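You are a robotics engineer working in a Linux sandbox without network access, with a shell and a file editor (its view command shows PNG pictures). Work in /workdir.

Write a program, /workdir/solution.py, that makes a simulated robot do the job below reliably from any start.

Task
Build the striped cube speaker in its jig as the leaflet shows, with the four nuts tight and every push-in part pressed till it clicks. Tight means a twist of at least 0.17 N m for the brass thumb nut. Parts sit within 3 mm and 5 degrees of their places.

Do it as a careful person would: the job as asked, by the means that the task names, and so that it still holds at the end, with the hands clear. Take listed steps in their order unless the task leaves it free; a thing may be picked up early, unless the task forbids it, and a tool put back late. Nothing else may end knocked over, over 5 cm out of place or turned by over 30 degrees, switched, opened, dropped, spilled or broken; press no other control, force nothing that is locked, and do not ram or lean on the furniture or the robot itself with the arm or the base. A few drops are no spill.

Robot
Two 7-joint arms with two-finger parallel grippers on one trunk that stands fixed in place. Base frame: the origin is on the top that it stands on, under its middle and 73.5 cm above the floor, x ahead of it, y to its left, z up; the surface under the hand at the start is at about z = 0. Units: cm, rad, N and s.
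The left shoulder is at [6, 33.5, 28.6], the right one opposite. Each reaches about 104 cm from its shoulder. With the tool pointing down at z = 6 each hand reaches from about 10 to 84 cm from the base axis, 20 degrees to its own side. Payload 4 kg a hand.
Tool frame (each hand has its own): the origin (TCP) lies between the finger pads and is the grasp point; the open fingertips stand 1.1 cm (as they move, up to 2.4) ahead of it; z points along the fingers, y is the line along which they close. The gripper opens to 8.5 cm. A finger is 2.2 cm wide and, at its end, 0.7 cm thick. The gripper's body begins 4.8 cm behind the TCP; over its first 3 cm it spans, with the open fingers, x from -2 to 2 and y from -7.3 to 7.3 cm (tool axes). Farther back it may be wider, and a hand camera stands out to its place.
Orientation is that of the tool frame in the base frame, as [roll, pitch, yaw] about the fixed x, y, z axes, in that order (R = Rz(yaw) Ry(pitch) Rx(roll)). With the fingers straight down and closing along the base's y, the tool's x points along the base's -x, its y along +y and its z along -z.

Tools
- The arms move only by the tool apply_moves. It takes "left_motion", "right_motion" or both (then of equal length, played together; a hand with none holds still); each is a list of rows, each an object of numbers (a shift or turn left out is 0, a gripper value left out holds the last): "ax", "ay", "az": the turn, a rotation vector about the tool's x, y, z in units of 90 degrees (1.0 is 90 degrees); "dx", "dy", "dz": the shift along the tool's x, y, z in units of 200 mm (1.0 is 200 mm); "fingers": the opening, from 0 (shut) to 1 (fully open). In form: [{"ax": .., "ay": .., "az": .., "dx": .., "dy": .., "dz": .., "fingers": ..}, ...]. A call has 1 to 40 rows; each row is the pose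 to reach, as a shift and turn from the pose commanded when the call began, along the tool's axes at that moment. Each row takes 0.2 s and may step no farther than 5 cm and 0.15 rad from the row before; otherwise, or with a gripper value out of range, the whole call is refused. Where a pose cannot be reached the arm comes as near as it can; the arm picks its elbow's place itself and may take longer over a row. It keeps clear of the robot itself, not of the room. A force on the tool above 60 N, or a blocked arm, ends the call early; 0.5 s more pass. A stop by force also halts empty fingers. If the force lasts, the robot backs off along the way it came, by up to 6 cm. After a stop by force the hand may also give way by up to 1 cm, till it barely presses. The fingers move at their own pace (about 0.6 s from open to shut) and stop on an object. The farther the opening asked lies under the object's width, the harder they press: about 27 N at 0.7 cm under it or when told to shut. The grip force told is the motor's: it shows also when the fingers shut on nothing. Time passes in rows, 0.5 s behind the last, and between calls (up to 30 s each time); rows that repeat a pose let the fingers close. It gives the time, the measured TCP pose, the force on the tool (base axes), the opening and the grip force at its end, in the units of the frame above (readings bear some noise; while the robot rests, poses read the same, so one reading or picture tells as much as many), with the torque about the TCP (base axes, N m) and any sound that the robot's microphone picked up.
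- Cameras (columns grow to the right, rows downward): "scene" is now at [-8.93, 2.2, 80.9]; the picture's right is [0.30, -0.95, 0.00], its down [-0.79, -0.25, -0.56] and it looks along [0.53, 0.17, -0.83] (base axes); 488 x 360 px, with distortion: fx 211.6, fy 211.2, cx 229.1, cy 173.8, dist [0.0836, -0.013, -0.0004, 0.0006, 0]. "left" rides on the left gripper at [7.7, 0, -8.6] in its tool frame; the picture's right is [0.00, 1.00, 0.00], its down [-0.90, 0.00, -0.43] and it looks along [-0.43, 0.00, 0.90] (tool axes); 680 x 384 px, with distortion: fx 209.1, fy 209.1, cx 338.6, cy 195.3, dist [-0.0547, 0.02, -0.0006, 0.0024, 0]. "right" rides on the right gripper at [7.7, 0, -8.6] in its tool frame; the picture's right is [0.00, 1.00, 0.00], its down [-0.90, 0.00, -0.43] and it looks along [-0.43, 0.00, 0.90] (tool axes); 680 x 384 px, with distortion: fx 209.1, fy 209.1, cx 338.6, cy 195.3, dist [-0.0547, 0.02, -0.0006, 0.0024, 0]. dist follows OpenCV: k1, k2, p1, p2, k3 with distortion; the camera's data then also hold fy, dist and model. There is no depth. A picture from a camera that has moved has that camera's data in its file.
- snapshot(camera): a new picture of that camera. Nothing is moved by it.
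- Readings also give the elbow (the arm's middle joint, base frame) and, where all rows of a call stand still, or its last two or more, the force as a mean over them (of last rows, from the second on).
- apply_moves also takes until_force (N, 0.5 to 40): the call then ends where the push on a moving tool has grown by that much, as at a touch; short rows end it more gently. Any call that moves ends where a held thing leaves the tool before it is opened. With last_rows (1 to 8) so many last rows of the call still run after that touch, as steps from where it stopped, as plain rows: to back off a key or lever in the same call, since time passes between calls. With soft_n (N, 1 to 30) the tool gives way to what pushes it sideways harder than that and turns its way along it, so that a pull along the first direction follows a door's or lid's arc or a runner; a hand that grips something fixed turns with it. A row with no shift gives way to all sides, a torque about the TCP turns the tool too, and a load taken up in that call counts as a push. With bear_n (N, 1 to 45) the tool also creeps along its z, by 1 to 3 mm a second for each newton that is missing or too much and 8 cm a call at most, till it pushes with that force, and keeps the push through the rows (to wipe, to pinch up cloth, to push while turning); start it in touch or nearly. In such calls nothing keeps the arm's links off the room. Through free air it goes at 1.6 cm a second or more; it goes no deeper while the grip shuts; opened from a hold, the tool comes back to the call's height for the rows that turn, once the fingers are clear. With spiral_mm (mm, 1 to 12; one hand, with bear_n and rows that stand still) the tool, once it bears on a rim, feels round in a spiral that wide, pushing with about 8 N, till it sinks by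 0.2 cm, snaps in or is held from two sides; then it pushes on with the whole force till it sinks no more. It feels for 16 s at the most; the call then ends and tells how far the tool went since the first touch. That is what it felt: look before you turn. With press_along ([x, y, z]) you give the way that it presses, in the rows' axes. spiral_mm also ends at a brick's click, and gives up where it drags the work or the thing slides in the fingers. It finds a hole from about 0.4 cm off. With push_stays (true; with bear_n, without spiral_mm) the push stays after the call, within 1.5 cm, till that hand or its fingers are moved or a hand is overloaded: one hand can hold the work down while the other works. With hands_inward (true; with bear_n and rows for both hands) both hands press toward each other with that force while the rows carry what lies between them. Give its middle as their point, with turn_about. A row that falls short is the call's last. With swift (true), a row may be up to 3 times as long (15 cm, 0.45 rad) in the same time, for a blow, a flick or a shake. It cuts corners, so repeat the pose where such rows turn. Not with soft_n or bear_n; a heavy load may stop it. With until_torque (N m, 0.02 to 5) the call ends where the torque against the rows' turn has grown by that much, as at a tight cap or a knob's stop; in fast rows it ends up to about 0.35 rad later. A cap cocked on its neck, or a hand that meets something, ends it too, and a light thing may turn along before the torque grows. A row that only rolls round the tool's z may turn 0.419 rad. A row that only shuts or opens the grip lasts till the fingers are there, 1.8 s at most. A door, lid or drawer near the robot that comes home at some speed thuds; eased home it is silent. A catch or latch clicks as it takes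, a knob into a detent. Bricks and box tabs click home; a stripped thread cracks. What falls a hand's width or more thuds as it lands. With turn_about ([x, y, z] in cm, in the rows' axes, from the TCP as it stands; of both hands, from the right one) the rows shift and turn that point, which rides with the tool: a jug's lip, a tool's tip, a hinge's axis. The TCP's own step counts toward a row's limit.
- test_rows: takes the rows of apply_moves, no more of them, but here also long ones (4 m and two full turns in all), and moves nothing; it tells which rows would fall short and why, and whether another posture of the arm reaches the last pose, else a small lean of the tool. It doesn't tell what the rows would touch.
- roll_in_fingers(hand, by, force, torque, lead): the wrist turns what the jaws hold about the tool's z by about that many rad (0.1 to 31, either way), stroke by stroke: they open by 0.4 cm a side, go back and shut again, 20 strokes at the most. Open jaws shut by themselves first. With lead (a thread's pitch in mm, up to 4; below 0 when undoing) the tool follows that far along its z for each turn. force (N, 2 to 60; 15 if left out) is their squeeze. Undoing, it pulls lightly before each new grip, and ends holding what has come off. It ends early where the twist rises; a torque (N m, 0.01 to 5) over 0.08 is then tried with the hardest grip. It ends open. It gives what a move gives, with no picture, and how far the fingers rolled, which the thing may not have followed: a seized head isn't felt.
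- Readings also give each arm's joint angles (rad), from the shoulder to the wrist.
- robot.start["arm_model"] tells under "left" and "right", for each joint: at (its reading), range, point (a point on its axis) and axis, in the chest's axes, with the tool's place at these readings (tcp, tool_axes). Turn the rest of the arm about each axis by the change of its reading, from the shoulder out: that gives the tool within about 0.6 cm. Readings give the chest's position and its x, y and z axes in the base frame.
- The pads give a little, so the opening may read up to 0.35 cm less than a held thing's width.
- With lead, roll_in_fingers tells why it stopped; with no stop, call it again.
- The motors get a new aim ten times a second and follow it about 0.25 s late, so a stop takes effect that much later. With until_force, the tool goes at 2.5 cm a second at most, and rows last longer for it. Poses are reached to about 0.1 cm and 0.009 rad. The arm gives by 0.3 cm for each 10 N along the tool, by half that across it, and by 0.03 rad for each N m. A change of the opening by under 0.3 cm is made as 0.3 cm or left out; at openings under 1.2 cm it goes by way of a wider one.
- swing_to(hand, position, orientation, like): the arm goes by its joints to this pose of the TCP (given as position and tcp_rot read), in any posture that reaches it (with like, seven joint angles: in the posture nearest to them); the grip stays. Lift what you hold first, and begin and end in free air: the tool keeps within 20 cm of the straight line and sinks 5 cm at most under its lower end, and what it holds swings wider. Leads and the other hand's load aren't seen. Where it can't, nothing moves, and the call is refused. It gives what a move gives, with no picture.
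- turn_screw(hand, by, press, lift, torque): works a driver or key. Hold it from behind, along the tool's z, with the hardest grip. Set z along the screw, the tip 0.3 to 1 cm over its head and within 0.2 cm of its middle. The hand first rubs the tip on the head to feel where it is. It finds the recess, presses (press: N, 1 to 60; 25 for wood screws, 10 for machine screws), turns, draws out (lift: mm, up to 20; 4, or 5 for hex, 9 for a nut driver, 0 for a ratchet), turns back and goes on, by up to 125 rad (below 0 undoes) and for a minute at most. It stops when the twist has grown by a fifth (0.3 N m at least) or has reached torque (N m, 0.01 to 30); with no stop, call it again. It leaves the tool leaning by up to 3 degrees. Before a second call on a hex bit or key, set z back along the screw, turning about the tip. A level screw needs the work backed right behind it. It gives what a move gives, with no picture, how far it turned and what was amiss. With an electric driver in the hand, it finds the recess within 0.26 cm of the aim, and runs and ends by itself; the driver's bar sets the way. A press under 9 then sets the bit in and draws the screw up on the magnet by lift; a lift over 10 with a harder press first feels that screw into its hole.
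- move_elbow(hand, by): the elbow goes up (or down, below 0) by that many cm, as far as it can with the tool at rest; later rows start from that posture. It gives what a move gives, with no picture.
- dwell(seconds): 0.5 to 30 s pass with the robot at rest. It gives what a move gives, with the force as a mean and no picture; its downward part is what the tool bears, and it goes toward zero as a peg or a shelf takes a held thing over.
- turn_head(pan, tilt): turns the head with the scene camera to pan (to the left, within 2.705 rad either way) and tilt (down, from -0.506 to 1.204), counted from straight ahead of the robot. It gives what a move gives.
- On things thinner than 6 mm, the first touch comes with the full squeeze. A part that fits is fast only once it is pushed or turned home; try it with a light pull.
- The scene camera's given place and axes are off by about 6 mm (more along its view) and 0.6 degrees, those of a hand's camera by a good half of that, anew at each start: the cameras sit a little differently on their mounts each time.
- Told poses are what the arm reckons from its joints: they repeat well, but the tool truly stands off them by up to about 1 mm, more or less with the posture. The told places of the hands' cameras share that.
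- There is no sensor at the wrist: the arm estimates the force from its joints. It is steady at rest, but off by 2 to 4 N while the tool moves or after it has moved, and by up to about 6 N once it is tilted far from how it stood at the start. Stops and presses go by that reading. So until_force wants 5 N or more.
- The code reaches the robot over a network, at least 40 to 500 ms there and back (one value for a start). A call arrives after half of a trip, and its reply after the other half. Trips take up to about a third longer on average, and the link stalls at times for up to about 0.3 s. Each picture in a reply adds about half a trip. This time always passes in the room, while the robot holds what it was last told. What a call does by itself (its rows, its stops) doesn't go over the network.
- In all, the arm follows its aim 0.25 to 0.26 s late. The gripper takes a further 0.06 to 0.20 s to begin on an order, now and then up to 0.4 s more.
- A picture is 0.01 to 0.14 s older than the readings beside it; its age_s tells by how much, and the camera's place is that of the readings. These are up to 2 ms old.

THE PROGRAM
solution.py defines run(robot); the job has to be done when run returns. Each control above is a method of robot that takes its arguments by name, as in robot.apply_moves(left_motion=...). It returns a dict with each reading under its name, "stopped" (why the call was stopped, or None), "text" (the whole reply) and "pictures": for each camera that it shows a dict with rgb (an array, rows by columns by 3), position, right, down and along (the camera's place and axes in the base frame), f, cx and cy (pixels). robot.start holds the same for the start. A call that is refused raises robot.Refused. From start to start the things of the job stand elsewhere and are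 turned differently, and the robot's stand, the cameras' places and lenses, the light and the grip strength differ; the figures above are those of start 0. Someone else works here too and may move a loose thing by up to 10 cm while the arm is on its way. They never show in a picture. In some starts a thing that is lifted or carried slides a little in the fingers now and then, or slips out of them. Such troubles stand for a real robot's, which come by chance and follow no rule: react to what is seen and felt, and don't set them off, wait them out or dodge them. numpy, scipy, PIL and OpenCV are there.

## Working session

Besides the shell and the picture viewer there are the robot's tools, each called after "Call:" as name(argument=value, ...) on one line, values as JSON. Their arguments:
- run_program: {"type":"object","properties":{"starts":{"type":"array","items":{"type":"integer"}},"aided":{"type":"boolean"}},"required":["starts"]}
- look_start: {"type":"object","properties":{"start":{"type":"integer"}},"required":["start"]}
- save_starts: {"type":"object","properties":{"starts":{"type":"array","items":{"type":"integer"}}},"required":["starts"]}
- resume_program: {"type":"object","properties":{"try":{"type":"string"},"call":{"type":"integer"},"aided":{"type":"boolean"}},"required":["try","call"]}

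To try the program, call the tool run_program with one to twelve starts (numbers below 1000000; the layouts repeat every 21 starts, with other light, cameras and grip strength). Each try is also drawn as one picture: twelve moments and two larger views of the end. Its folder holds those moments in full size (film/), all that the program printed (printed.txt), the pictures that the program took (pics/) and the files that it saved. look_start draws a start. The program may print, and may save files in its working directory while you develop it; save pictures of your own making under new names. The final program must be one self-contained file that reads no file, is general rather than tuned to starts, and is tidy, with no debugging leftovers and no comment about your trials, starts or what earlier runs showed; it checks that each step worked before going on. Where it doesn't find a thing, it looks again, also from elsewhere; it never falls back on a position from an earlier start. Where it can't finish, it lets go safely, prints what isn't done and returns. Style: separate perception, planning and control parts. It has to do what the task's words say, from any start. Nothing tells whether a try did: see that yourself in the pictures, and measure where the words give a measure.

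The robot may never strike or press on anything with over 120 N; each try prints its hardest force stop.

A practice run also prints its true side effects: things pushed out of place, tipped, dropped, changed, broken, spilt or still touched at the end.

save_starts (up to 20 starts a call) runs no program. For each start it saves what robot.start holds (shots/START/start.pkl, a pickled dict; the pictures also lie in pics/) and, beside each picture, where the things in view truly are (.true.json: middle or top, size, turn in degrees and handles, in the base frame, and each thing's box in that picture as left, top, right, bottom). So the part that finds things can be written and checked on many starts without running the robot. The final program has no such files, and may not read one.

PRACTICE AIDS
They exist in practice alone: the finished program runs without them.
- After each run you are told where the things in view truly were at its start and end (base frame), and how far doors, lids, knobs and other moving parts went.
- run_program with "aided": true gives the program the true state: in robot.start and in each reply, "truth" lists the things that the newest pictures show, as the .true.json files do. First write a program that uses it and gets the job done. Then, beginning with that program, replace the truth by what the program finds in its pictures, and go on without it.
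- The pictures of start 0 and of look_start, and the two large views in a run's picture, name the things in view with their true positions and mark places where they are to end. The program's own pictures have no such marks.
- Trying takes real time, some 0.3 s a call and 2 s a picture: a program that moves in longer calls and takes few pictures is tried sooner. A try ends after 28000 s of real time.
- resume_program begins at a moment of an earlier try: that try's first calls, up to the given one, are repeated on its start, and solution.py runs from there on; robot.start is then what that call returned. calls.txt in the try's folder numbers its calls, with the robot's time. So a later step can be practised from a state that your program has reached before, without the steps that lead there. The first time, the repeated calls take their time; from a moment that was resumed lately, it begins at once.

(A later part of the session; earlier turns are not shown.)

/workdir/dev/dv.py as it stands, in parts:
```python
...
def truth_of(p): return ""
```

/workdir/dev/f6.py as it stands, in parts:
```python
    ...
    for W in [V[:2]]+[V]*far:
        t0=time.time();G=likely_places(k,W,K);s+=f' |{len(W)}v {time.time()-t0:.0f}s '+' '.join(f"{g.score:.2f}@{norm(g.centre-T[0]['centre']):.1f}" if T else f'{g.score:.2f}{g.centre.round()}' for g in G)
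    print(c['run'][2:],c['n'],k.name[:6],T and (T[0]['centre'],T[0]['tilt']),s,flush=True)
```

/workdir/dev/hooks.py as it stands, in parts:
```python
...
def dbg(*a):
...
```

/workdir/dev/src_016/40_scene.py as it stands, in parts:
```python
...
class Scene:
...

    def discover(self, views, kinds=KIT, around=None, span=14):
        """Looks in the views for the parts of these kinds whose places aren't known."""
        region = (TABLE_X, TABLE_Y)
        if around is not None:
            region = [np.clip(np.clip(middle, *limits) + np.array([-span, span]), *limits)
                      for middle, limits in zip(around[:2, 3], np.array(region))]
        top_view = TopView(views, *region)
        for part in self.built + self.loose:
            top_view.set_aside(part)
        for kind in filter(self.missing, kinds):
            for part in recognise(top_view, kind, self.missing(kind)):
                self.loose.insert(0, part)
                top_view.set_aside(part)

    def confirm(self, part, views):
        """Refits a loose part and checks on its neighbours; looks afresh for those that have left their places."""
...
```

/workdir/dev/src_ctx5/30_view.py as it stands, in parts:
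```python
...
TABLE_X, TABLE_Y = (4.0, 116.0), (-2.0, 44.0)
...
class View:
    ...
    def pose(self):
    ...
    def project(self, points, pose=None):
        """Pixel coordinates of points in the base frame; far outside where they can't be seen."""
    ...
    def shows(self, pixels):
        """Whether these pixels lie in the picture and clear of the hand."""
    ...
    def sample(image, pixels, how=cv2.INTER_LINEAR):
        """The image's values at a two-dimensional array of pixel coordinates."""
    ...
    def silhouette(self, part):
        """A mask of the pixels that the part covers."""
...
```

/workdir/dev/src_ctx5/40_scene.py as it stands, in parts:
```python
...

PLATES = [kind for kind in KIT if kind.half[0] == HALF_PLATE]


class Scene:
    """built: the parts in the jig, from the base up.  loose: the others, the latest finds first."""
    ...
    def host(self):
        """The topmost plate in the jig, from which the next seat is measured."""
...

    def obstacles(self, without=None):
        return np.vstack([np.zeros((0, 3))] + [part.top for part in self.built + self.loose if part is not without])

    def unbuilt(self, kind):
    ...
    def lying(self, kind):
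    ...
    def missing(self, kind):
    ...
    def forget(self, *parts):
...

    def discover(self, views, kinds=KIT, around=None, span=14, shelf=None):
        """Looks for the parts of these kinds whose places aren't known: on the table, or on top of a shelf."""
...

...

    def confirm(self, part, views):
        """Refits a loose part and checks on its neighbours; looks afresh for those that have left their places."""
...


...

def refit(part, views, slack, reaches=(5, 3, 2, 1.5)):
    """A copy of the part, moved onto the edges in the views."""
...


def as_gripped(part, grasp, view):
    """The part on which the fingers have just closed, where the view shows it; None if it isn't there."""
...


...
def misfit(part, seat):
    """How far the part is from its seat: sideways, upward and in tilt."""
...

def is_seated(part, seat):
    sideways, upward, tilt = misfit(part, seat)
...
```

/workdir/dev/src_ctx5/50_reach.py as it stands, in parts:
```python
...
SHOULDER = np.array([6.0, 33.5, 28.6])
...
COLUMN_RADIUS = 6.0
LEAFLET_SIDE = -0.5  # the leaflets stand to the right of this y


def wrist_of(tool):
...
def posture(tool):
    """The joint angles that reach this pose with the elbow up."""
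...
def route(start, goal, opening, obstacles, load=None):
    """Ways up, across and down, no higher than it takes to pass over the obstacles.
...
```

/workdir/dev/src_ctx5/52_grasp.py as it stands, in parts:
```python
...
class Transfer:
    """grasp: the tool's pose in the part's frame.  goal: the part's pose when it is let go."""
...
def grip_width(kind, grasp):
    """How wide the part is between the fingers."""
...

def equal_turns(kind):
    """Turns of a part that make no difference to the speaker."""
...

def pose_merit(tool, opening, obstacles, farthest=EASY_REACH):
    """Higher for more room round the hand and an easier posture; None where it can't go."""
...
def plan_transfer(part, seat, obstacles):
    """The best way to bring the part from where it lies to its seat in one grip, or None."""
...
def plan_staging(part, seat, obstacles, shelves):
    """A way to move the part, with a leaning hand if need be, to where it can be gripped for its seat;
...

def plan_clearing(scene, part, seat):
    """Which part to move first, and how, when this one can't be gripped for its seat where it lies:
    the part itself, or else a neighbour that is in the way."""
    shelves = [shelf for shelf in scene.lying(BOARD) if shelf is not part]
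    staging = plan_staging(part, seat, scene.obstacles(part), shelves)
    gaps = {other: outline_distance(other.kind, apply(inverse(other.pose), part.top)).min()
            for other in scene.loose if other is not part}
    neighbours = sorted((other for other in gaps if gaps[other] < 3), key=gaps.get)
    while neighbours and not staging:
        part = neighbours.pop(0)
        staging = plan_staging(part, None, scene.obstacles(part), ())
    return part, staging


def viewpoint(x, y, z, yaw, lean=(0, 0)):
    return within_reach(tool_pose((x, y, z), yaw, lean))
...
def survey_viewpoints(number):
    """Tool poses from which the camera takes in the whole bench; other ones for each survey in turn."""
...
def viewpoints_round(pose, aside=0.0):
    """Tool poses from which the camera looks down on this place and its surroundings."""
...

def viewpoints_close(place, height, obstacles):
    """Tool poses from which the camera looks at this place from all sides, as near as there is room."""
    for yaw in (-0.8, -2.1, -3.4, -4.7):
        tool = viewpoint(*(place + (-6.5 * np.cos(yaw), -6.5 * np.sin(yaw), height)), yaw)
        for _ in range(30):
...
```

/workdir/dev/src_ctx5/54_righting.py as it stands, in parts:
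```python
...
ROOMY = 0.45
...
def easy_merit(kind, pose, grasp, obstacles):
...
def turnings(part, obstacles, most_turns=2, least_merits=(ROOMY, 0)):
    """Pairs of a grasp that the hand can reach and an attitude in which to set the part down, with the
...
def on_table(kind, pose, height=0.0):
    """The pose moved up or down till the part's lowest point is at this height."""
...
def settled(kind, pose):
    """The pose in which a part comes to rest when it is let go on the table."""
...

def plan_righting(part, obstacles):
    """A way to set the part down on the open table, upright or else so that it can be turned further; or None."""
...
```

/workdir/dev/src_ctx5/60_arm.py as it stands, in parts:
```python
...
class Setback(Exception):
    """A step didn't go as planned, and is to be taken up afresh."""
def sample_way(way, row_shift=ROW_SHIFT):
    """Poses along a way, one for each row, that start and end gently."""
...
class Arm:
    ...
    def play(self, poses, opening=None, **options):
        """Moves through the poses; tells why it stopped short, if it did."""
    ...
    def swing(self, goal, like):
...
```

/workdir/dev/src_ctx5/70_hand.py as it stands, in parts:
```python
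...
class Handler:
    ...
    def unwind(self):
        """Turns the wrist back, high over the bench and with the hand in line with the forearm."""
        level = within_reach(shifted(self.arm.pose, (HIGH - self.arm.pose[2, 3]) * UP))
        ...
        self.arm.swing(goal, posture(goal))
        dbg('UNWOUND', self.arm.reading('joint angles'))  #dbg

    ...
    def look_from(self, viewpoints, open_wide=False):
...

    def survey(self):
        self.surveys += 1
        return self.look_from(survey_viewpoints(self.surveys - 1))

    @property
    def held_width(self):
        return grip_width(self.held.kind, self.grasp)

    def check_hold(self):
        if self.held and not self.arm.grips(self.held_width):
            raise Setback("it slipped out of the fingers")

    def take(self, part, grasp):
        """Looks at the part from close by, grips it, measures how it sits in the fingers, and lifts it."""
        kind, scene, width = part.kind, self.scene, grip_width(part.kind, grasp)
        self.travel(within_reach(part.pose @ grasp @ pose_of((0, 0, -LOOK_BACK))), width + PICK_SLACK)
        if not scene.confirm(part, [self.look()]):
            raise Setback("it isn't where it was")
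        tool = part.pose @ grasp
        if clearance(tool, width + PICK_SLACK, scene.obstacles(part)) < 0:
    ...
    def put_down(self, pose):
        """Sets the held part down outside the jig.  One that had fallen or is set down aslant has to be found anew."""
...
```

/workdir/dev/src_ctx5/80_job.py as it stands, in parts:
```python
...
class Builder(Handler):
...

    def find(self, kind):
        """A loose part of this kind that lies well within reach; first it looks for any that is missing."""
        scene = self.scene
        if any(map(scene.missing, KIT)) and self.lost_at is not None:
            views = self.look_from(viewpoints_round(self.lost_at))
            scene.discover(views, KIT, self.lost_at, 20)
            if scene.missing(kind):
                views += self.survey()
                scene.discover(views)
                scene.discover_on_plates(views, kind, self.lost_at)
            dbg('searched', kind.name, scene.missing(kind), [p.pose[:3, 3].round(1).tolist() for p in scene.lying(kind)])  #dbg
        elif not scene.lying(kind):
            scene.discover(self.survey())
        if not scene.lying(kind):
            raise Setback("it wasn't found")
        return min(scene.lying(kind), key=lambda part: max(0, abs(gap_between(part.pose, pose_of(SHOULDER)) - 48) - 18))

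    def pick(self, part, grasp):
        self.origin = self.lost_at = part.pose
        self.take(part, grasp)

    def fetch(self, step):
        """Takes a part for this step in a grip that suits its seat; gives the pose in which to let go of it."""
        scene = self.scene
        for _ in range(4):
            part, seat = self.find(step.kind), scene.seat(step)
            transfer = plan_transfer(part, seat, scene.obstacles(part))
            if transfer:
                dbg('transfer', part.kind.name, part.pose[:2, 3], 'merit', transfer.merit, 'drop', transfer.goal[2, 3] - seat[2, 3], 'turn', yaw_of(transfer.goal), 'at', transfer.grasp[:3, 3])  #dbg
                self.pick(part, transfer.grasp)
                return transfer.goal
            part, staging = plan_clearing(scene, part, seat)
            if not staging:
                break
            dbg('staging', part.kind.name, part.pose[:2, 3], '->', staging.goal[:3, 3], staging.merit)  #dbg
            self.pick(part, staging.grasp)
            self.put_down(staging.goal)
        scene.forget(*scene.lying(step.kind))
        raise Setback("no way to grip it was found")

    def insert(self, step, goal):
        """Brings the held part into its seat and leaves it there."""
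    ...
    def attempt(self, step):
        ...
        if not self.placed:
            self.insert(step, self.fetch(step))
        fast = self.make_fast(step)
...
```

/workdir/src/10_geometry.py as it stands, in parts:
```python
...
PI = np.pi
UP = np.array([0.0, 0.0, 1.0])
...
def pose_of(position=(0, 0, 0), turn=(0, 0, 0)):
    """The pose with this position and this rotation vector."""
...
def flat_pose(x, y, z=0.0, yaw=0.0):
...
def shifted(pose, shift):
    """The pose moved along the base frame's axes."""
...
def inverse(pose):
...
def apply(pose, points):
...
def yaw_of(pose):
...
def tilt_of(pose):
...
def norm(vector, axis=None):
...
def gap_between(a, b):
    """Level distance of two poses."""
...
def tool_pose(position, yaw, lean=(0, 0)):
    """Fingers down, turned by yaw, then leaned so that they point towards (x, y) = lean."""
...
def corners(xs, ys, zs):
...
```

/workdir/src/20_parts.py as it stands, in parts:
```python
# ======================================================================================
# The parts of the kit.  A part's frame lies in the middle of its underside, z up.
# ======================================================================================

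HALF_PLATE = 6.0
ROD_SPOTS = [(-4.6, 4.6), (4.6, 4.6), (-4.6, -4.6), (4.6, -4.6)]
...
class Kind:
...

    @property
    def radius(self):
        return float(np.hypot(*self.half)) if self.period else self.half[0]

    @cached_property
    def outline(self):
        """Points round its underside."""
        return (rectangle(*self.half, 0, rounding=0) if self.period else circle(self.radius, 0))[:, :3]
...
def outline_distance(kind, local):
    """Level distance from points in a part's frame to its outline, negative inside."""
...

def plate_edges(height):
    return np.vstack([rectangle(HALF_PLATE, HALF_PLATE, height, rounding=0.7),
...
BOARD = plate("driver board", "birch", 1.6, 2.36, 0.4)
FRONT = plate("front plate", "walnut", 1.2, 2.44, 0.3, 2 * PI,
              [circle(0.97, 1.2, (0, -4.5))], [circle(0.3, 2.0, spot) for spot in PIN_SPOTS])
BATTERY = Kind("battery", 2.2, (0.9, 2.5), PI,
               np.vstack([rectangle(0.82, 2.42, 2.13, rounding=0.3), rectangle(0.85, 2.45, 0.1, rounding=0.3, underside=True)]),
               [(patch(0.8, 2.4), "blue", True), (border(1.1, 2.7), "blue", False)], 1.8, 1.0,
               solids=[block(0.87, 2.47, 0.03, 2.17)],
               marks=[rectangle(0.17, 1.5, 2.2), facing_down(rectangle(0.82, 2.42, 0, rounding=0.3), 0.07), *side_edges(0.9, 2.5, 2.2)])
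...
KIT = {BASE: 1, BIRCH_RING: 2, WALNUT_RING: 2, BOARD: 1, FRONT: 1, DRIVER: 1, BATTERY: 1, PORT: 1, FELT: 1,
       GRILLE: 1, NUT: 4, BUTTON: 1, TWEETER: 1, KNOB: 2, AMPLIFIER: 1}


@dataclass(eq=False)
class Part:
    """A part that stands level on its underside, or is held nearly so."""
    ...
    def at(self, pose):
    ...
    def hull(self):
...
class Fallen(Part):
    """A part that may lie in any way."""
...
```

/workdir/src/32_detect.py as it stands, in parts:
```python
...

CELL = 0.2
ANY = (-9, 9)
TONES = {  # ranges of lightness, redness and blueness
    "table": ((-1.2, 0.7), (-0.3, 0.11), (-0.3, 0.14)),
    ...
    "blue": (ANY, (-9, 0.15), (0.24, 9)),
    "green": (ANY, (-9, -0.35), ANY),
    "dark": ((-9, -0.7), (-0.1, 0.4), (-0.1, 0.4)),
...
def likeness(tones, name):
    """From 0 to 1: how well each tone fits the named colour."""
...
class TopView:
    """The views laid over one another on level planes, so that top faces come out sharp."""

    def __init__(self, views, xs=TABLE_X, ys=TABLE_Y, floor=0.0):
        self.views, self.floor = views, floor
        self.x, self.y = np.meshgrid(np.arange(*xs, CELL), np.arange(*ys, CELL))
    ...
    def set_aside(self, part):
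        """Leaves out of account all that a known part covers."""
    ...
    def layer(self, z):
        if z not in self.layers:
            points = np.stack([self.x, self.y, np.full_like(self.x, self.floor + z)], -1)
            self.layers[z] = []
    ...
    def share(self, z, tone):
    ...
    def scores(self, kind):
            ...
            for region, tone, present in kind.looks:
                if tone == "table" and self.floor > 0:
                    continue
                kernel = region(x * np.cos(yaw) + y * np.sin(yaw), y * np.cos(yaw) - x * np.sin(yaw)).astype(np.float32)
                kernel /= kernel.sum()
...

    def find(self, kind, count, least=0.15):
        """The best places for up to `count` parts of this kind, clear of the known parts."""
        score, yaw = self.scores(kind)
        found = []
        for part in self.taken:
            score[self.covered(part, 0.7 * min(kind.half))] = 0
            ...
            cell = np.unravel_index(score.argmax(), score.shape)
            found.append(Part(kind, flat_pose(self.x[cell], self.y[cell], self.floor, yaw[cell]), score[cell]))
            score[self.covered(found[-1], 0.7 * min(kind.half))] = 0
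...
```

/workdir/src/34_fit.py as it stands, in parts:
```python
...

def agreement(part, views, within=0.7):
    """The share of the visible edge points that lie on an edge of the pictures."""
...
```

View /workdir/dev/v/a.png

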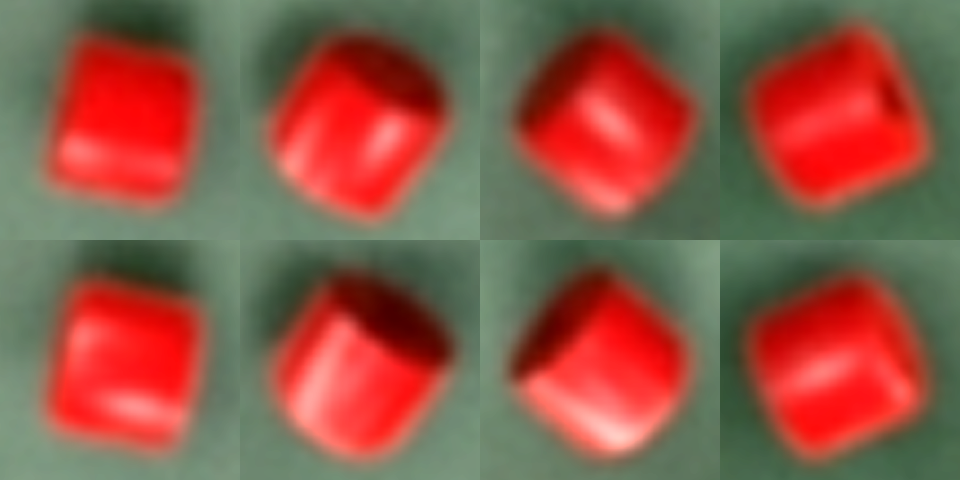

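```bash
cd /workdir && cat > src/36_search.py <<'E'
# ======================================================================================
# Perception: finding a part that has been dropped, however it lies.
# ======================================================================================

BENCH = np.array([(TABLE_X[0], 2.0, 0.0), (TABLE_X[1], 40.0, 19.0)])


def colour_map(view, kind, known):
    """For each pixel: how much it speaks for a lost part of this kind, and up to what height it is taken."""
    colour = np.max([likeness(view.tone, tone) for tone in kind.tones], 0).astype(np.float32)
    cover, alike = np.full(colour.shape, -1, np.float32), np.zeros(colour.shape, np.uint8)
    for top, part in sorted(((part.hull[:, 2].max(), part) for part in known), key=lambda pair: pair[0]):
        mask = view.silhouette(part) > 0
        cover[mask], alike[mask] = top, not set(kind.tones).isdisjoint(part.kind.tones)
    colour[cv2.dilate(alike, np.ones((3, 3), np.uint8)) > 0] *= 0.6
    return colour, cover


class ColourVolume:
    """For each point in a box, the share of the views that show one of a kind's colours there."""

    def __init__(self, kind, views, known, box, cell):
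        self.kind, self.low, self.cell = kind, box[0], cell
        axes = [np.arange(low, high, cell) for low, high in box.T]
        points = corners(*axes).reshape(len(axes[0]), -1, 3)
        hits = seen = 0
        for view in views:
            pixels, (colour, cover) = view.project(points), colour_map(view, kind, known)
            clear = view.shows(pixels) & (points[..., 2] > view.sample(cover, pixels, cv2.INTER_NEAREST))
            hits, seen = hits + clear * view.sample(colour, pixels), seen + clear
        self.share = (hits / np.maximum(seen, 2)).reshape([len(axis) for axis in axes]) ** 2

    def filling(self, turns, places, body):
        """How well the body's points are filled with colour, for each turn and place of its middle."""
        cells = np.rint((body @ turns.transpose(0, 2, 1) + places[:, None] - self.low) / self.cell).astype(int)
        inside = ((cells >= 0) & (cells < self.share.shape)).all(-1)
        return (self.share.take(np.ravel_multi_index(cells.T, self.share.shape, mode="clip").T) * inside).mean(1)

    def best_poses(self, count=3000):
        """Throws the part into the coloured space many times, and jiggles each throw till it fits.  The best come first."""
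        kind, rng = self.kind, np.random.default_rng(0)
        body, halo = rng.permutation(kind.bulk - kind.middle), rng.permutation(kind.halo - kind.middle)

        def merit(turns, places, size):
            return self.filling(turns, places, body[:size]) - self.filling(turns, places, halo[:size])

        tips = rng.normal(size=(count, 3)) * (1, 1, 0) * rng.choice((0, 0.3, 2), (count, 1))
        turns = (Rotation.from_rotvec(rng.uniform(-PI, PI, (count, 1)) * UP) * Rotation.from_rotvec(tips)).as_matrix()
        odds = np.maximum(self.share - uniform_filter(self.share, int(6 / self.cell)), 1e-4).ravel() ** 3
        cells = np.transpose(np.unravel_index(rng.choice(len(odds), count, p=odds / odds.sum()), self.share.shape))
        places = self.low + self.cell * cells - (turns @ rng.choice(body, count)[..., None])[..., 0]
        for size, kept in ((60, count // 3), (150, count // 8), (300, count // 8)):
            scores = merit(turns, places, size)
            for _ in range(30):
                step = rng.choice((0.03, 0.1, 0.3), (len(turns), 1))
                new_turns = Rotation.from_rotvec(step * rng.normal(size=places.shape)).as_matrix() @ turns
                new_places = places + step * max(0.7 * kind.radius, 1) * rng.normal(size=places.shape)
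                new_scores = merit(new_turns, new_places, size)
                better = new_scores > scores
                turns[better], places[better], scores[better] = new_turns[better], new_places[better], new_scores[better]
            order = np.argsort(-scores)[:kept]
            turns, places, scores = turns[order], places[order], scores[order]
        return [Fallen(kind, pose_of(place, Rotation.from_matrix(turn).as_rotvec()) @ pose_of(-kind.middle), score)
                for turn, place, score in zip(turns, places, scores)]


def distinct(parts, count, gap):
    """The first parts that stand out from all before them by this much."""
    kept = []
    for part in parts:
        if len(kept) < count and all(norm(part.hull[:, None] - other.hull, 2).min(1).max() > gap for other in kept):
            kept.append(part)
    return kept


def look_alikes(part):
    """The part in all poses that have much the same outline."""
    kind = part.kind
    rolls = np.arange(0, 2 * PI, 2 * PI if kind.reversible else PI / 2 if kind is BATTERY else PI)
    spins = np.arange(4 if kind is FRONT else 1) * PI / 2
    return [part.turned((0, roll, 0)).turned((0, 0, spin)) for roll in rolls for spin in spins]


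def at_rest(part, known):
    """The part laid on its nearest face, on the table or on a plate under it."""
    floors = [0.0]
    for plate in known:
        local = apply(inverse(plate.pose), part.centre)
        if (plate.kind in PLATES and local[2] > plate.kind.height and outline_distance(plate.kind, local) < 0
                and norm(local[:2]) + part.kind.radius > plate.kind.hole):
            floors.append(plate.pose[2, 3] + plate.kind.height)
    return part.at(shifted(settled(part.kind, part.pose), max(floors) * UP))


def edge_evidence(part, views):
    """Each edge point of the part counts for it where the pictures have a clear edge there, and else against it."""
    total = 0.0
    for view in views:
        _, pixels, normals = visible_edges(view, part)
        if len(pixels):
            sides = view.sample(view.rgb, np.array([pixels + 0.6 * normals, pixels - 0.6 * normals]))
            slope = norm(sides[0] - sides[1], 1)
            on_edge = np.exp(-np.nan_to_num(edge_offsets(view, pixels, normals, 1.5), nan=9) ** 2)
            total += np.sum(on_edge * slope / (slope + 15) - 0.25)
    return total


def likely_places(kind, views, known, expected):
    """Where on the whole bench the views have the kind's colours in its shape; the likeliest first."""
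    guesses = distinct(ColourVolume(kind, views, known, BENCH, 0.4).best_poses(), 5, kind.radius + 2)
    guesses = [guess for guess in guesses if guess.score > (0.25 if kind.hole else 0.45)]
    return sorted(guesses, key=lambda guess: 0.005 * gap_between(guess.pose, expected) - guess.score)


def make_out(guess, views, known, expected):
    """The part near this guess, in the pose that agrees best with the views; None if there is none.
    The two ends of a part on its side look much alike, so there the expected pose has a say."""
    kind = guess.kind
    box = np.clip(guess.centre + np.array([[-1], [1]]) * (kind.radius + kind.height / 2 + 2.5), *BENCH)
    poses = ColourVolume(kind, views, known, box, 0.3 if kind.hole else 0.15).best_poses()
    options = [guess] + distinct(poses, 7, 0.3 + 0.12 * kind.radius)
    options += [Fallen(kind, pose_of(poses[0].centre - kind.middle))] * (not kind.period)
    options = [option for part in options for option in look_alikes(part)]
    leaning = [refit(option, views, TUMBLED) for option in options]
    resting = [refit(at_rest(option, known), views, LYING) for option in options + leaning]
    for option in leaning + resting:
        as_expected = option.pose[:2, 2] @ expected[:2, 2] > 0.6
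        option.score = edge_evidence(option, views) * (0.8 if option in leaning else 1) * (1.3 if as_expected else 1)
    best = max(leaning + resting, key=lambda option: option.score)
    dbg('made out', kind.name, best.centre, 'tilt', round(np.degrees(tilt_of(best.pose))), 'fill', poses[0].score, 'ev', best.score, 'agree', agreement(best, views), truth_of(best))  #dbg
    if poses[0].score < (0.2 if kind.hole else 0.3) or best.score < 15 or agreement(best, views) < 0.45:
        return None
    if kind.reversible and tilt_of(best.pose) > PI / 2:
        best = best.turned((0, PI, 0))
    return Part(kind, flat_pose(*best.pose[:3, 3], yaw_of(best.pose))) if tilt_of(best.pose) < (0.03 if kind.hole else 0.08) else best
E
python - <<'E'
p='/workdir/src/20_parts.py';s=open(p).read()
s=s.replace('''    @property
    def centre(self):''','''    def turned(self, turn):
        """The part turned about its middle, by a rotation vector in its own frame."""
        return self.at(self.pose @ pose_of(self.kind.middle, turn) @ pose_of(-self.kind.middle))

    @property
    def centre(self):''')
s=s.replace('''AMPLIFIER: 1}
''','''AMPLIFIER: 1}
PLATES = [kind for kind in KIT if kind.half[0] == HALF_PLATE]
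''')
open(p,'w').write(s)
p='/workdir/src/32_detect.py';s=open(p).read()
s=s.replace('"green": (ANY, (-9, -0.35), ANY),','"green": ((0.1, 9), (-9, -0.05), ANY),')
s=s.replace('''        found = []
        for part in self.taken:''','''        score[self.y < NEAREST_Y] = 0
        found = []
        for part in self.taken:''')
s=s.replace("CELL = 0.2\n","CELL = 0.2\nNEAREST_Y = 3.5  # beyond it lie the leaflets' feet\n")
open(p,'w').write(s)
p='/workdir/src/40_scene.py';s=open(p).read()
s=s.replace('''PLATES = [kind for kind in KIT if kind.half[0] == HALF_PLATE]


''','\n')
s=s.replace('''    def obstacles(self, without=None):
        return np.vstack([np.zeros((0, 3))] + [part.top for part in self.built + self.loose if part is not without])
''','''    @property
    def known(self):
        return self.built + self.loose

    def obstacles(self, without=None):
        return np.vstack([np.zeros((0, 3))] + [part.top for part in self.known if part is not without])
''')
a=s.index('    def discover(');b=s.index('    def confirm(')
s=s[:a]+'''    def discover(self, views, kinds=KIT, around=None, span=14):
        """Looks for the parts of these kinds that stand on the table and whose places aren't known."""
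        region = (TABLE_X, TABLE_Y)
        if around is not None:
            region = [np.clip(np.clip(middle, *limits) + np.array([-span, span]), *limits)
                      for middle, limits in zip(around[:2, 3], np.array(region))]
        top_view = TopView(views, *region)
        for part in self.known:
            top_view.set_aside(part)
        for kind in filter(self.missing, kinds):
            for part in recognise(top_view, kind, self.missing(kind)):
                self.loose.insert(0, part)
                top_view.set_aside(part)

'''+s[b:]
a=s.index('def refit(');b=s.index('def as_gripped(');r=s[a:b];s=s[:a]+s[b:]
s=s.replace('''def is_seated(''','''def has_dropped_in(part, seat, entry):
    """Whether the part lies squarely over its seat, below the height at which it enters it."""
    misfits = [misfit(part, seat @ flat_pose(0, 0, 0, turn)) for turn in equal_turns(part.kind)]
    return any(sideways < 0.35 and upward < entry + 0.1 and tilt < 0.15 for sideways, upward, tilt in misfits)


def is_seated(''')
open(p,'w').write(s)
p='/workdir/src/34_fit.py';s=open(p).read()
s=s.replace('def agreement(',r+'def agreement(')
open(p,'w').write(s)
p='/workdir/src/32_detect.py';s=open(p).read()
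s=s.replace(", floor=0.0):\n        self.views, self.floor = views, floor","):\n        self.views = views").replace("self.floor + z","z").replace('''                if tone == "table" and self.floor > 0:
                    continue
''','').replace("self.y[cell], self.floor, yaw[cell]","self.y[cell], 0, yaw[cell]")
open(p,'w').write(s)
p='/workdir/src/52_grasp.py';s=open(p).read()
a=s.index('def equal_turns(');b=s.index('def pose_merit(');r=s[a:b];s=s[:a]+s[b:]
a=s.index('def plan_clearing(');b=s.index('def viewpoint(');s=s[:a]+s[b:]
a=s.index('def viewpoint(');v=s[a:];s=s[:a].rstrip()+'\n'
open(p,'w').write(s)
open('/workdir/src/56_looking.py','w').write('''# ======================================================================================
# Planning: where to look from.
# ======================================================================================

'''+v)
p='/workdir/src/20_parts.py';s=open(p).read()
s=s.replace('def plate_edges(',r+'def plate_edges(')
open(p,'w').write(s)
p='/workdir/src/54_righting.py';s=open(p).read()
s+='''

def plan_clearing(scene, part, seat):
    """Which part to move first, and how, when this one can't be gripped for its seat as it lies:
    the part itself, or else a neighbour that is in the way."""
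    gaps = {other: KDTree(other.top[:, :2]).query(part.top[:, :2])[0].min() for other in scene.loose if other is not part}
    for mover in [part] + sorted((other for other in gaps if gaps[other] < 4), key=gaps.get):
        obstacles, shelves = scene.obstacles(mover), [shelf for shelf in scene.lying(BOARD) if shelf is not mover]
        staging = None if isinstance(mover, Fallen) else plan_staging(mover, seat if mover is part else None, obstacles, shelves)
        staging = staging or plan_righting(mover, obstacles)
        if staging:
            return mover, staging
    return part, None
'''
open(p,'w').write(s)

p='/workdir/src/50_reach.py';s=open(p).read()
s=s.replace('''LEAFLET_SIDE = -0.5  # the leaflets stand to the right of this y
''','''LEAFLET_SIDE = -0.5  # the leaflets stand to the right of this y
OUTSTRETCHED = tool_pose((74, 20, 41), -PI, (0.95, -0.19))  # the hand nearly in line with the forearm
''')
open(p,'w').write(s)
p='/workdir/src/70_hand.py';s=open(p).read()
a=s.index('        """Turns the wrist back');b=s.index("        dbg('UNWOUND'")
s=s[:a]+'''        """Turns the wrist back, with the arm stretched out high over the bench."""
        for way in route(self.arm.pose, OUTSTRETCHED, self.arm.opening, self.scene.obstacles()):
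            self.arm.play(sample_way(way))
        self.arm.swing(OUTSTRETCHED, posture(OUTSTRETCHED))
'''+s[b:]
s=s.replace('''    def survey(self):
        self.surveys += 1
        return self.look_from(survey_viewpoints(self.surveys - 1))
''','''    def survey(self):
        self.surveys += 1
        return self.look_from(survey_viewpoints(self.surveys - 1), open_wide=True)

    def search(self, kind, expected):
        """Looks for a lost part round its expected place, then all over the bench; at each likely place from close by."""
        scene, views, tried = self.scene, [], []
        for whole_bench in (False, True):
            views += self.survey() if whole_bench else self.look_from(viewpoints_round(expected), open_wide=True)
            scene.discover(views, [other for other in KIT if other is not kind])
            for guess in likely_places(kind, views, scene.known, expected)[:4 if whole_bench else 2]:
                if all(norm(guess.centre - place) > 2 for place in tried):
                    tried.append(guess.centre)
                    close = self.look_from(viewpoints_close(guess, scene.obstacles()))
                    part = make_out(guess, close, scene.known, expected)
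                    if part:
                        return scene.loose.insert(0, part)
        scene.discover(views)
''')
open(p,'w').write(s)
p='/workdir/src/56_looking.py';s=open(p).read()
s=s.replace('''def viewpoints_close(place, height, obstacles):
    """Tool poses from which the camera looks at this place from all sides, as near as there is room."""
''','''def viewpoints_close(part, obstacles):
    """Tool poses from which the camera looks at the part from all sides, as near as there is room."""
    obstacles = np.vstack([obstacles, part.top])
''').replace("viewpoint(*(place + (-6.5 * np.cos(yaw), -6.5 * np.sin(yaw), height)), yaw)","viewpoint(*(part.centre + (-6.5 * np.cos(yaw), -6.5 * np.sin(yaw), 8 + part.kind.radius)), yaw)")
open(p,'w').write(s)

p='/workdir/src/80_job.py';s=open(p).read()
a=s.index('    def find(');b=s.index('    def insert(')
s=s[:a]+'''    def find(self, kind):
        """The loose part of this kind that was lost or set down last, or else one that lies well within reach."""
        scene = self.scene
        if scene.missing(kind) and (self.lost_at is not None or not scene.lying(kind)):
            self.search(kind, scene.host.pose if self.lost_at is None else self.lost_at)
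        if not scene.lying(kind):
            raise Setback("it wasn't found")
        if self.lost_at is not None and not scene.missing(kind):
            return scene.lying(kind)[0]
        return min(scene.lying(kind), key=lambda part: max(0, abs(gap_between(part.pose, pose_of(SHOULDER)) - 48) - 18))

    def pick(self, part, grasp):
        self.origin = self.lost_at = part.pose
        self.take(part, grasp)

    def place(self, step):
        """Brings a part for this step into its seat, by way of the table if it can't be gripped for that as it lies."""
        scene = self.scene
        for _ in range(6):
            part, seat = self.find(step.kind), scene.seat(step)
            if has_dropped_in(part, seat, step.entry):
                self.placed = Part(part.kind, flat_pose(*part.pose[:2, 3], seat[2, 3], yaw_of(part.pose)))
                return scene.forget(part)
            transfer = None if isinstance(part, Fallen) else plan_transfer(part, seat, scene.obstacles(part))
            if transfer:
                dbg('transfer', part.kind.name, part.pose[:2, 3], 'merit', transfer.merit, 'drop', transfer.goal[2, 3] - seat[2, 3], 'turn', yaw_of(transfer.goal), 'at', transfer.grasp[:3, 3])  #dbg
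                self.pick(part, transfer.grasp)
                return self.insert(step, transfer.goal)
            part, staging = plan_clearing(scene, part, seat)
            if not staging:
                break
            dbg('staging', part.kind.name, part.pose[:3, 3], round(np.degrees(tilt_of(part.pose))), '->', staging.goal[:3, 3], round(np.degrees(tilt_of(staging.goal))), staging.merit)  #dbg
            self.pick(part, staging.grasp)
            self.put_down(staging.goal)
            self.lost_at = staging.goal
            if part.kind is not step.kind and scene.missing(part.kind):
                self.search(part.kind, staging.goal)
        scene.forget(*scene.lying(step.kind))
        raise Setback("no way to grip it was found")

'''+s[b:]
s=s.replace("            self.insert(step, self.fetch(step))","            self.place(step)")
open(p,'w').write(s)
E
cd dev; sed -i 's/likely_places(k,W,K)/likely_places(k,W,K,c["lost"])/' f6.py;  python f6.py amp bat felt port > o1.txt & python f6.py cone thumb button birch walnut > o2.txt; wait; cat o1.txt o2.txt | cut -c1-150
```

```text
8_start0 41 amplif ([55.7, 14.9, 2.7], 0)  |2v 2s 0.85@0.5
8_start0 69 batter ([58.7, 11.8, 2.5], 90)  |2v 1s 0.92@0.2 |13v 2s 0.92@0.5
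8_start0 142 felt d ([48.1, 23.9, 1.4], 90)  |2v 1s 0.86@0.4 0.85@12.2 0.70@2.1 |13v 3s 0.81@0.1 0.71@12.3 0.71@47.8 0.63@35.1 0.64@46.4
8_start0 198 port t ([45.3, 18.2, 0.9], 90)  |2v 1s 0.90@0.2 0.83@1.9 0.82@1.8 0.80@4.9 |13v 2s 0.90@0.1 0.64@1.1 0.59@0.9 0.75@42.7
8_start3 41 amplif ([67.3, 12.6, 2.7], 0)  |2v 1s 0.81@0.9
8_start3 68 batter ([64.4, 12.0, 2.2], 66)  |2v 1s 0.93@0.9 |13v 2s 0.86@0.9
8_start3 139 felt d ([41.1, 20.3, 2.1], 64)  |2v 1s 0.80@0.7 0.71@3.2 |13v 3s 0.75@0.4 0.60@21.7 0.59@18.0 0.58@38.1 0.58@67.9
8_start3 214 port t ([51.1, 19.0, 2.4], 0)  |2v 1s 0.81@0.1
8_start10 41 amplif ([42.1, 19.1, 1.1], 180)  |2v 1s 0.72@12.7 0.51@9.5
8_start10 68 batter ([65.6, 13.4, 0.9], 90)  |2v 1s 0.85@0.3 |13v 3s 0.86@0.1
8_start10 128 felt d []  |2v 2s 0.78[62. 15.  3.] 0.60[62. 15.  6.] 0.67[30. 16.  1.] 0.61[33. 16.  4.] |4v 2s 0.81[66.  3. 11.] 0.73[61. 15.  4.] 0.6
8_start13 40 amplif ([42.2, 24.7, 1.1], 0)  |2v 1s 0.80@0.7 0.68@22.1 0.58@23.1
8_start13 85 batter ([48.3, 18.9, 1.1], 0)  |2v 1s 0.90@0.2
8_start13 122 felt d ([62.0, 14.4, 3.6], 0)  |2v 1s 0.83@0.2
8_start13 144 port t ([61.7, 7.6, 2.5], 90)  |2v 1s 0.84@0.2 0.78@2.2 0.80@1.4 0.76@1.3 |13v 2s 0.86@0.4
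8_start3 371 cone d ([66.5, 27.5, 1.8], 0)  |2v 3s 0.76@0.2 0.71@3.9 0.58@21.1
8_start3 425 thumb  ([64.3, 20.3, 1.2], 90)  |2v 1s  |13v 2s 0.91@0.2
8_start3 476 thumb  ([52.8, 28.2, 0.7], 0)  |2v 1s 0.92@14.0 0.88@0.3
8_start3 551 thumb  ([54.2, 23.0, 0.7], 0)  |2v 1s 0.94@10.5 0.91@0.4
8_start3 624 thumb  ([64.3, 20.3, 1.2], 90)  |2v 1s  |13v 2s 0.91@0.2 0.71@28.3 0.69@30.3
8_start3 669 button []  |2v 1s  |8v 2s 0.57[66. 31.  1.]
7_start23 223 walnut ([78.1, 18.8, 1.0], 0)  |2v 2s 0.81@0.2 0.36@4.7 0.30@5.0 |13v 3s 0.41@24.8 0.32@28.8 0.31@27.4 0.25@21.0 0.30@30.4
7_start23 237 walnut ([58.1, 12.2, 13.8], 0)  |2v 2s 0.40@0.5 0.38@10.8 0.30@6.0 |13v 2s 0.54@0.7 0.26@10.6
7_start27 488 thumb  ([40.8, 24.1, 0.7], 0)  |2v 1s 0.90@0.1
7_start38 126 birch  ([53.2, 12.1, 2.6], 0)  |2v 2s 0.28@0.6
7_start38 168 birch  ([50.8, 12.2, 2.5], 0)  |2v 2s 0.42@0.5 0.31@5.5
```

```bash
cd /workdir && python - <<'E'
p='src/36_search.py';s=open(p).read()
s=s.replace("(0.25 if kind.hole else 0.45)","(0.15 if kind.hole else 0.45)").replace("(0.2 if kind.hole else 0.3)","(0.12 if kind.hole else 0.3)")
open(p,'w').write(s)
p='src/54_righting.py';s=open(p).read()
a=s.index('def plan_righting(');b=s.index('def plan_clearing(')
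s=s[:a]+'''def roomy_spots(kind, obstacles):
    """The most open places on the table, spread apart."""
    spots = corners(np.arange(24, 80, 1.0), np.arange(8, 36.1 - kind.radius, 1.0), [0])[:, :2]
    room, kept = KDTree(obstacles[:, :2]).query(spots)[0] - max(*kind.half, kind.height / 2), []
    for index in np.argsort(-room):
        if room[index] > 1.3 and len(kept) < 24 and all(norm(spots[index] - spot) > 2.9 for spot in kept):
            kept.append(spots[index])
    return kept


def put_downs(kind, grasp, attitude, drop, spots, obstacles):
    """The ways to set a part down at these spots with the hand in this attitude."""
    lying = attitude @ inverse(grasp)
    lying = on_table(kind, shifted(lying, -apply(lying, kind.middle)), drop)
    for spot in spots:
        for yaw in np.arange(0, 2 * PI, PI / 2 if kind.hole else PI / 6):
            goal = flat_pose(*spot, 0, yaw) @ lying
            merit = easy_merit(kind, goal, grasp, obstacles)
            if merit > ROOMY:
                yield Transfer(grasp, goal, merit - 0.2 * abs(posture(goal @ grasp)[4]))


def plan_righting(part, obstacles):
    """A way to set the part down on the open table, upright or else so that it can be turned further; or None."""
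    kind, spots, hopeless = part.kind, roomy_spots(part.kind, obstacles), set()

    def ways(part, *limits):
        for grasp, attitude, turns, drop in turnings(part, obstacles, *limits):
            key = attitude.tobytes(), grip_width(kind, grasp), tuple((attitude @ inverse(grasp))[2, :3].round(1) * UP)
            if key not in hopeless:
                options = list(islice(put_downs(kind, grasp, attitude, drop, spots, obstacles), 24))
                if options:
                    yield turns, sorted(options, key=lambda option: -option.merit)
                else:
                    hopeless.add(key)

    for turns, options in islice(ways(part), 8):
        for option in options:
            if not turns or any(ways(Fallen(kind, settled(kind, option.goal)), turns - 1, [ROOMY])):
                return option
    return None


'''+s[b:]
open(p,'w').write(s)
E
cd dev; (timeout 550 python p3.py 0 40 > o1.txt & timeout 550 python p3.py 40 40 > o2.txt; wait); cat o1.txt o2.txt | grep -E 'NONE|^ok|\].*\].*\]|[0-9][0-9]s' | cut -c1-190
```

```text
1 thumb nu 1.6 [35. 31.] gap 1.7 [11>0 t1 r0.00 d0.0 w1.4 1s] [16>45 t0 r0.39 d0.0 w2.4 0s]
2 tweeter 1.6 [45.  9.] gap 2.5 [23>11 t1 r0.27 d0.0 w1.9 0s] [23>45 t0 r0.31 d-0.0 w1.9 0s]
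4 button 3.1 [62. 26.] gap 7.2 [45>34 t1 r0.24 d0.3 w1.6 0s] [45>23 t0 r0.34 d0.0 w1.6 0s]
5 button 3.1 [63. 22.] gap 2.1 [45>34 t1 r0.24 d0.3 w1.6 0s] [45>23 t0 r0.34 d0.0 w1.6 0s]
7 grille 3.1 [53. 26.] gap 5.6 NONE 3s
8 button 1.6 [49. 29.] gap 4.1 [0>0 t1 r0.00 d0.0 w1.3 0s] [56>23 t0 r0.16 d0.0 w1.6 0s]
9 cone dri 3.1 [62. 31.] gap 6.0 NONE 3s
10 knob 3.1 [46. 15.] gap 2.5 [23>23 t2 r0.00 d0.0 w2.0 0s] [45>45 t1 r0.00 d0.1 w2.0 1s] [23>45 t0 r0.33 d0.0 w2.0 0s]
11 battery 1.6 [47. 24.] gap 0.5 [0>0 t1 r0.00 d0.0 w5.0 0s] [34>45 t0 r0.24 d0.2 w5.0 0s]
13 tweeter 3.1 [44. 33.] gap 9.0 NONE 10s
14 battery 3.1 [49. 21.] gap 0.7 [34>45 t1 r0.16 d0.0 w5.0 0s] [34>45 t0 r0.24 d0.0 w5.0 0s]
15 grille 3.1 [57. 30.] gap 9.0 NONE 2s
16 thumb nu 1.6 [46. 24.] gap 3.9 [0>0 t1 r0.00 d0.0 w1.4 0s] [45>45 t0 r0.00 d-0.0 w2.4 0s]
17 knob 3.1 [59. 11.] gap 1.1 [11>11 t2 r0.00 d0.0 w2.0 1s] [56>34 t1 r0.00 d0.0 w2.0 0s] [23>45 t0 r0.33 d-0.0 w2.0 0s]
18 tweeter 1.6 [39. 20.] gap 9.0 NONE 2s
20 tweeter 1.6 [44. 24.] gap 5.1 NONE 0s
22 knob 1.6 [44. 12.] gap 4.7 NONE 0s
23 amplifie 3.1 [44. 21.] gap 0.7 [45>45 t1 r0.00 d0.0 w2.0 0s] [23>45 t0 r0.21 d0.0 w2.0 0s]
24 cone dri 1.6 [60. 24.] gap 1.6 [25>11 t1 r0.00 d0.0 w5.6 1s] [34>45 t0 r0.13 d-0.0 w5.6 0s]
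27 amplifie 3.1 [38. 21.] gap 2.1 [34>45 t1 r0.40 d0.0 w2.0 0s] [23>45 t0 r0.21 d-0.0 w2.0 0s]
28 button 3.1 [57. 25.] gap 1.1 [45>34 t1 r0.24 d0.3 w1.6 0s] [45>23 t0 r0.34 d0.0 w1.6 0s]
29 grille 3.1 [48. 30.] gap 9.0 NONE 1s
30 battery 1.6 [42. 25.] gap 2.8 [0>0 t1 r0.00 d0.0 w5.0 0s] [45>45 t0 r0.00 d0.0 w5.0 0s]
31 thumb nu 3.1 [57. 21.] gap 1.9 [45>34 t1 r0.34 d0.0 w2.4 0s] [45>45 t0 r0.00 d-0.0 w2.4 0s]
33 tweeter 1.6 [50. 26.] gap 4.2 NONE 2s
36 cone dri 1.6 [66. 23.] gap 6.1 [0>0 t1 r0.00 d0.0 w5.6 0s] [34>45 t0 r0.13 d0.0 w5.6 0s]
37 battery 3.1 [67. 31.] gap 2.7 [56>23 t1 r0.16 d0.0 w5.0 0s] [34>45 t0 r0.24 d0.0 w5.0 0s]
38 felt dam 1.6 [35. 21.] gap 0.9 [11>11 t1 r0.00 d0.0 w2.7 0s] [34>45 t0 r0.29 d0.0 w2.7 0s]
39 grille 3.1 [55. 29.] gap 8.7 NONE 0s
ok 30 of 40
40 thumb nu 3.1 [37. 26.] gap 5.6 [45>34 t1 r0.34 d0.0 w2.4 0s] [11>45 t0 r0.39 d0.2 w2.4 0s]
41 button 3.1 [57. 28.] gap 3.8 [45>34 t1 r0.24 d0.3 w1.6 0s] [45>23 t0 r0.34 d0.0 w1.6 0s]
42 amplifie 3.1 [37. 22.] gap 1.5 [45>45 t1 r0.00 d0.0 w4.4 0s] [34>45 t0 r0.22 d0.5 w4.4 0s]
43 thumb nu 1.6 [52. 18.] gap 0.7 [11>0 t1 r0.00 d0.0 w1.4 0s] [16>45 t0 r0.39 d0.0 w2.4 0s]
44 button 1.6 [58. 21.] gap 1.9 [34>34 t1 r0.00 d0.0 w1.6 0s] [45>23 t0 r0.34 d0.0 w1.6 0s]
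45 grille 3.1 [58. 23.] gap 1.2 NONE 3s
46 thumb nu 3.1 [40. 26.] gap 6.2 [45>34 t1 r0.34 d0.0 w2.4 0s] [45>45 t0 r0.00 d-0.0 w2.4 0s]
47 battery 3.1 [47. 22.] gap 1.8 [23>45 t1 r0.34 d-0.0 w5.0 0s] [34>45 t0 r0.24 d0.2 w5.0 0s]
48 battery 1.6 [44. 23.] gap 1.9 NONE 3s
49 amplifie 1.6 [39. 24.] gap 0.8 [0>0 t1 r0.00 d0.0 w4.4 0s] [34>45 t0 r0.22 d0.1 w4.4 0s]
50 knob 3.1 [24. 18.] gap 9.0 [45>45 t1 r0.00 d0.1 w2.0 0s] [23>45 t0 r0.33 d-0.0 w2.0 0s]
51 cone dri 3.1 [58. 22.] gap 0.7 NONE 0s
52 grille 3.1 [53. 27.] gap 6.2 NONE 1s
53 knob 1.6 [40. 22.] gap 9.0 [0>0 t1 r0.00 d0.0 w1.6 0s] [23>45 t0 r0.33 d0.0 w2.0 0s]
54 port tub 1.6 [49. 22.] gap 1.6 [0>0 t1 r0.00 d0.0 w2.0 1s] [45>45 t0 r0.00 d0.0 w2.0 0s]
55 grille 3.1 [58. 27.] gap 6.2 NONE 2s
56 cone dri 3.1 [60. 24.] gap 2.1 NONE 4s
57 amplifie 3.1 [44. 23.] gap 3.3 [34>45 t1 r0.18 d0.0 w4.4 0s] [34>45 t0 r0.22 d0.1 w4.4 0s]
58 thumb nu 1.6 [41. 22.] gap 3.1 [0>0 t1 r0.00 d0.0 w1.4 0s] [45>45 t0 r0.00 d-0.0 w2.4 0s]
59 knob 1.6 [35. 32.] gap 9.0 [11>0 t1 r0.00 d0.0 w1.6 0s] [25>45 t0 r0.33 d0.4 w2.0 0s]
63 thumb nu 1.6 [30. 32.] gap 1.8 [11>0 t1 r0.00 d0.0 w1.4 0s] [16>45 t0 r0.39 d0.0 w2.4 0s]
64 thumb nu 3.1 [44. 23.] gap 2.9 [45>34 t1 r0.34 d0.0 w2.4 0s] [11>45 t0 r0.39 d0.2 w2.4 0s]
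65 battery 1.6 [43. 21.] gap 3.0 [0>0 t1 r0.00 d0.0 w2.2 0s] [34>45 t0 r0.24 d0.2 w5.0 0s]
66 grille 3.1 [53. 23.] gap 0.5 NONE 3s
67 knob 1.6 [43. 18.] gap 7.4 [0>0 t1 r0.00 d0.0 w1.6 0s] [23>45 t0 r0.33 d0.0 w2.0 0s]
68 thumb nu 1.6 [49. 26.] gap 0.4 [0>0 t1 r0.00 d0.0 w1.4 1s] [11>45 t0 r0.39 d0.2 w2.4 0s]
69 amplifie 1.6 [47. 22.] gap 0.7 NONE 0s
71 grille 3.1 [52. 27.] gap 6.5 NONE 1s
72 grille 3.1 [57. 21.] gap 0.4 NONE 0s
73 tweeter 1.6 [53. 20.] gap 0.8 NONE 2s
76 thumb nu 3.1 [42. 30.] gap 1.7 [45>34 t1 r0.34 d0.0 w2.4 0s] [23>45 t0 r0.24 d0.0 w2.4 0s]
77 amplifie 3.1 [54. 21.] gap 0.9 [34>45 t1 r0.18 d0.0 w4.4 0s] [34>45 t0 r0.22 d0.1 w4.4 0s]
79 battery 3.1 [47. 19.] gap 0.8 [23>23 t2 r0.00 d0.0 w1.8 0s] [45>45 t1 r0.00 d0.0 w1.8 0s] [34>45 t0 r0.09 d-0.0 w1.8 0s]
ok 29 of 40
```

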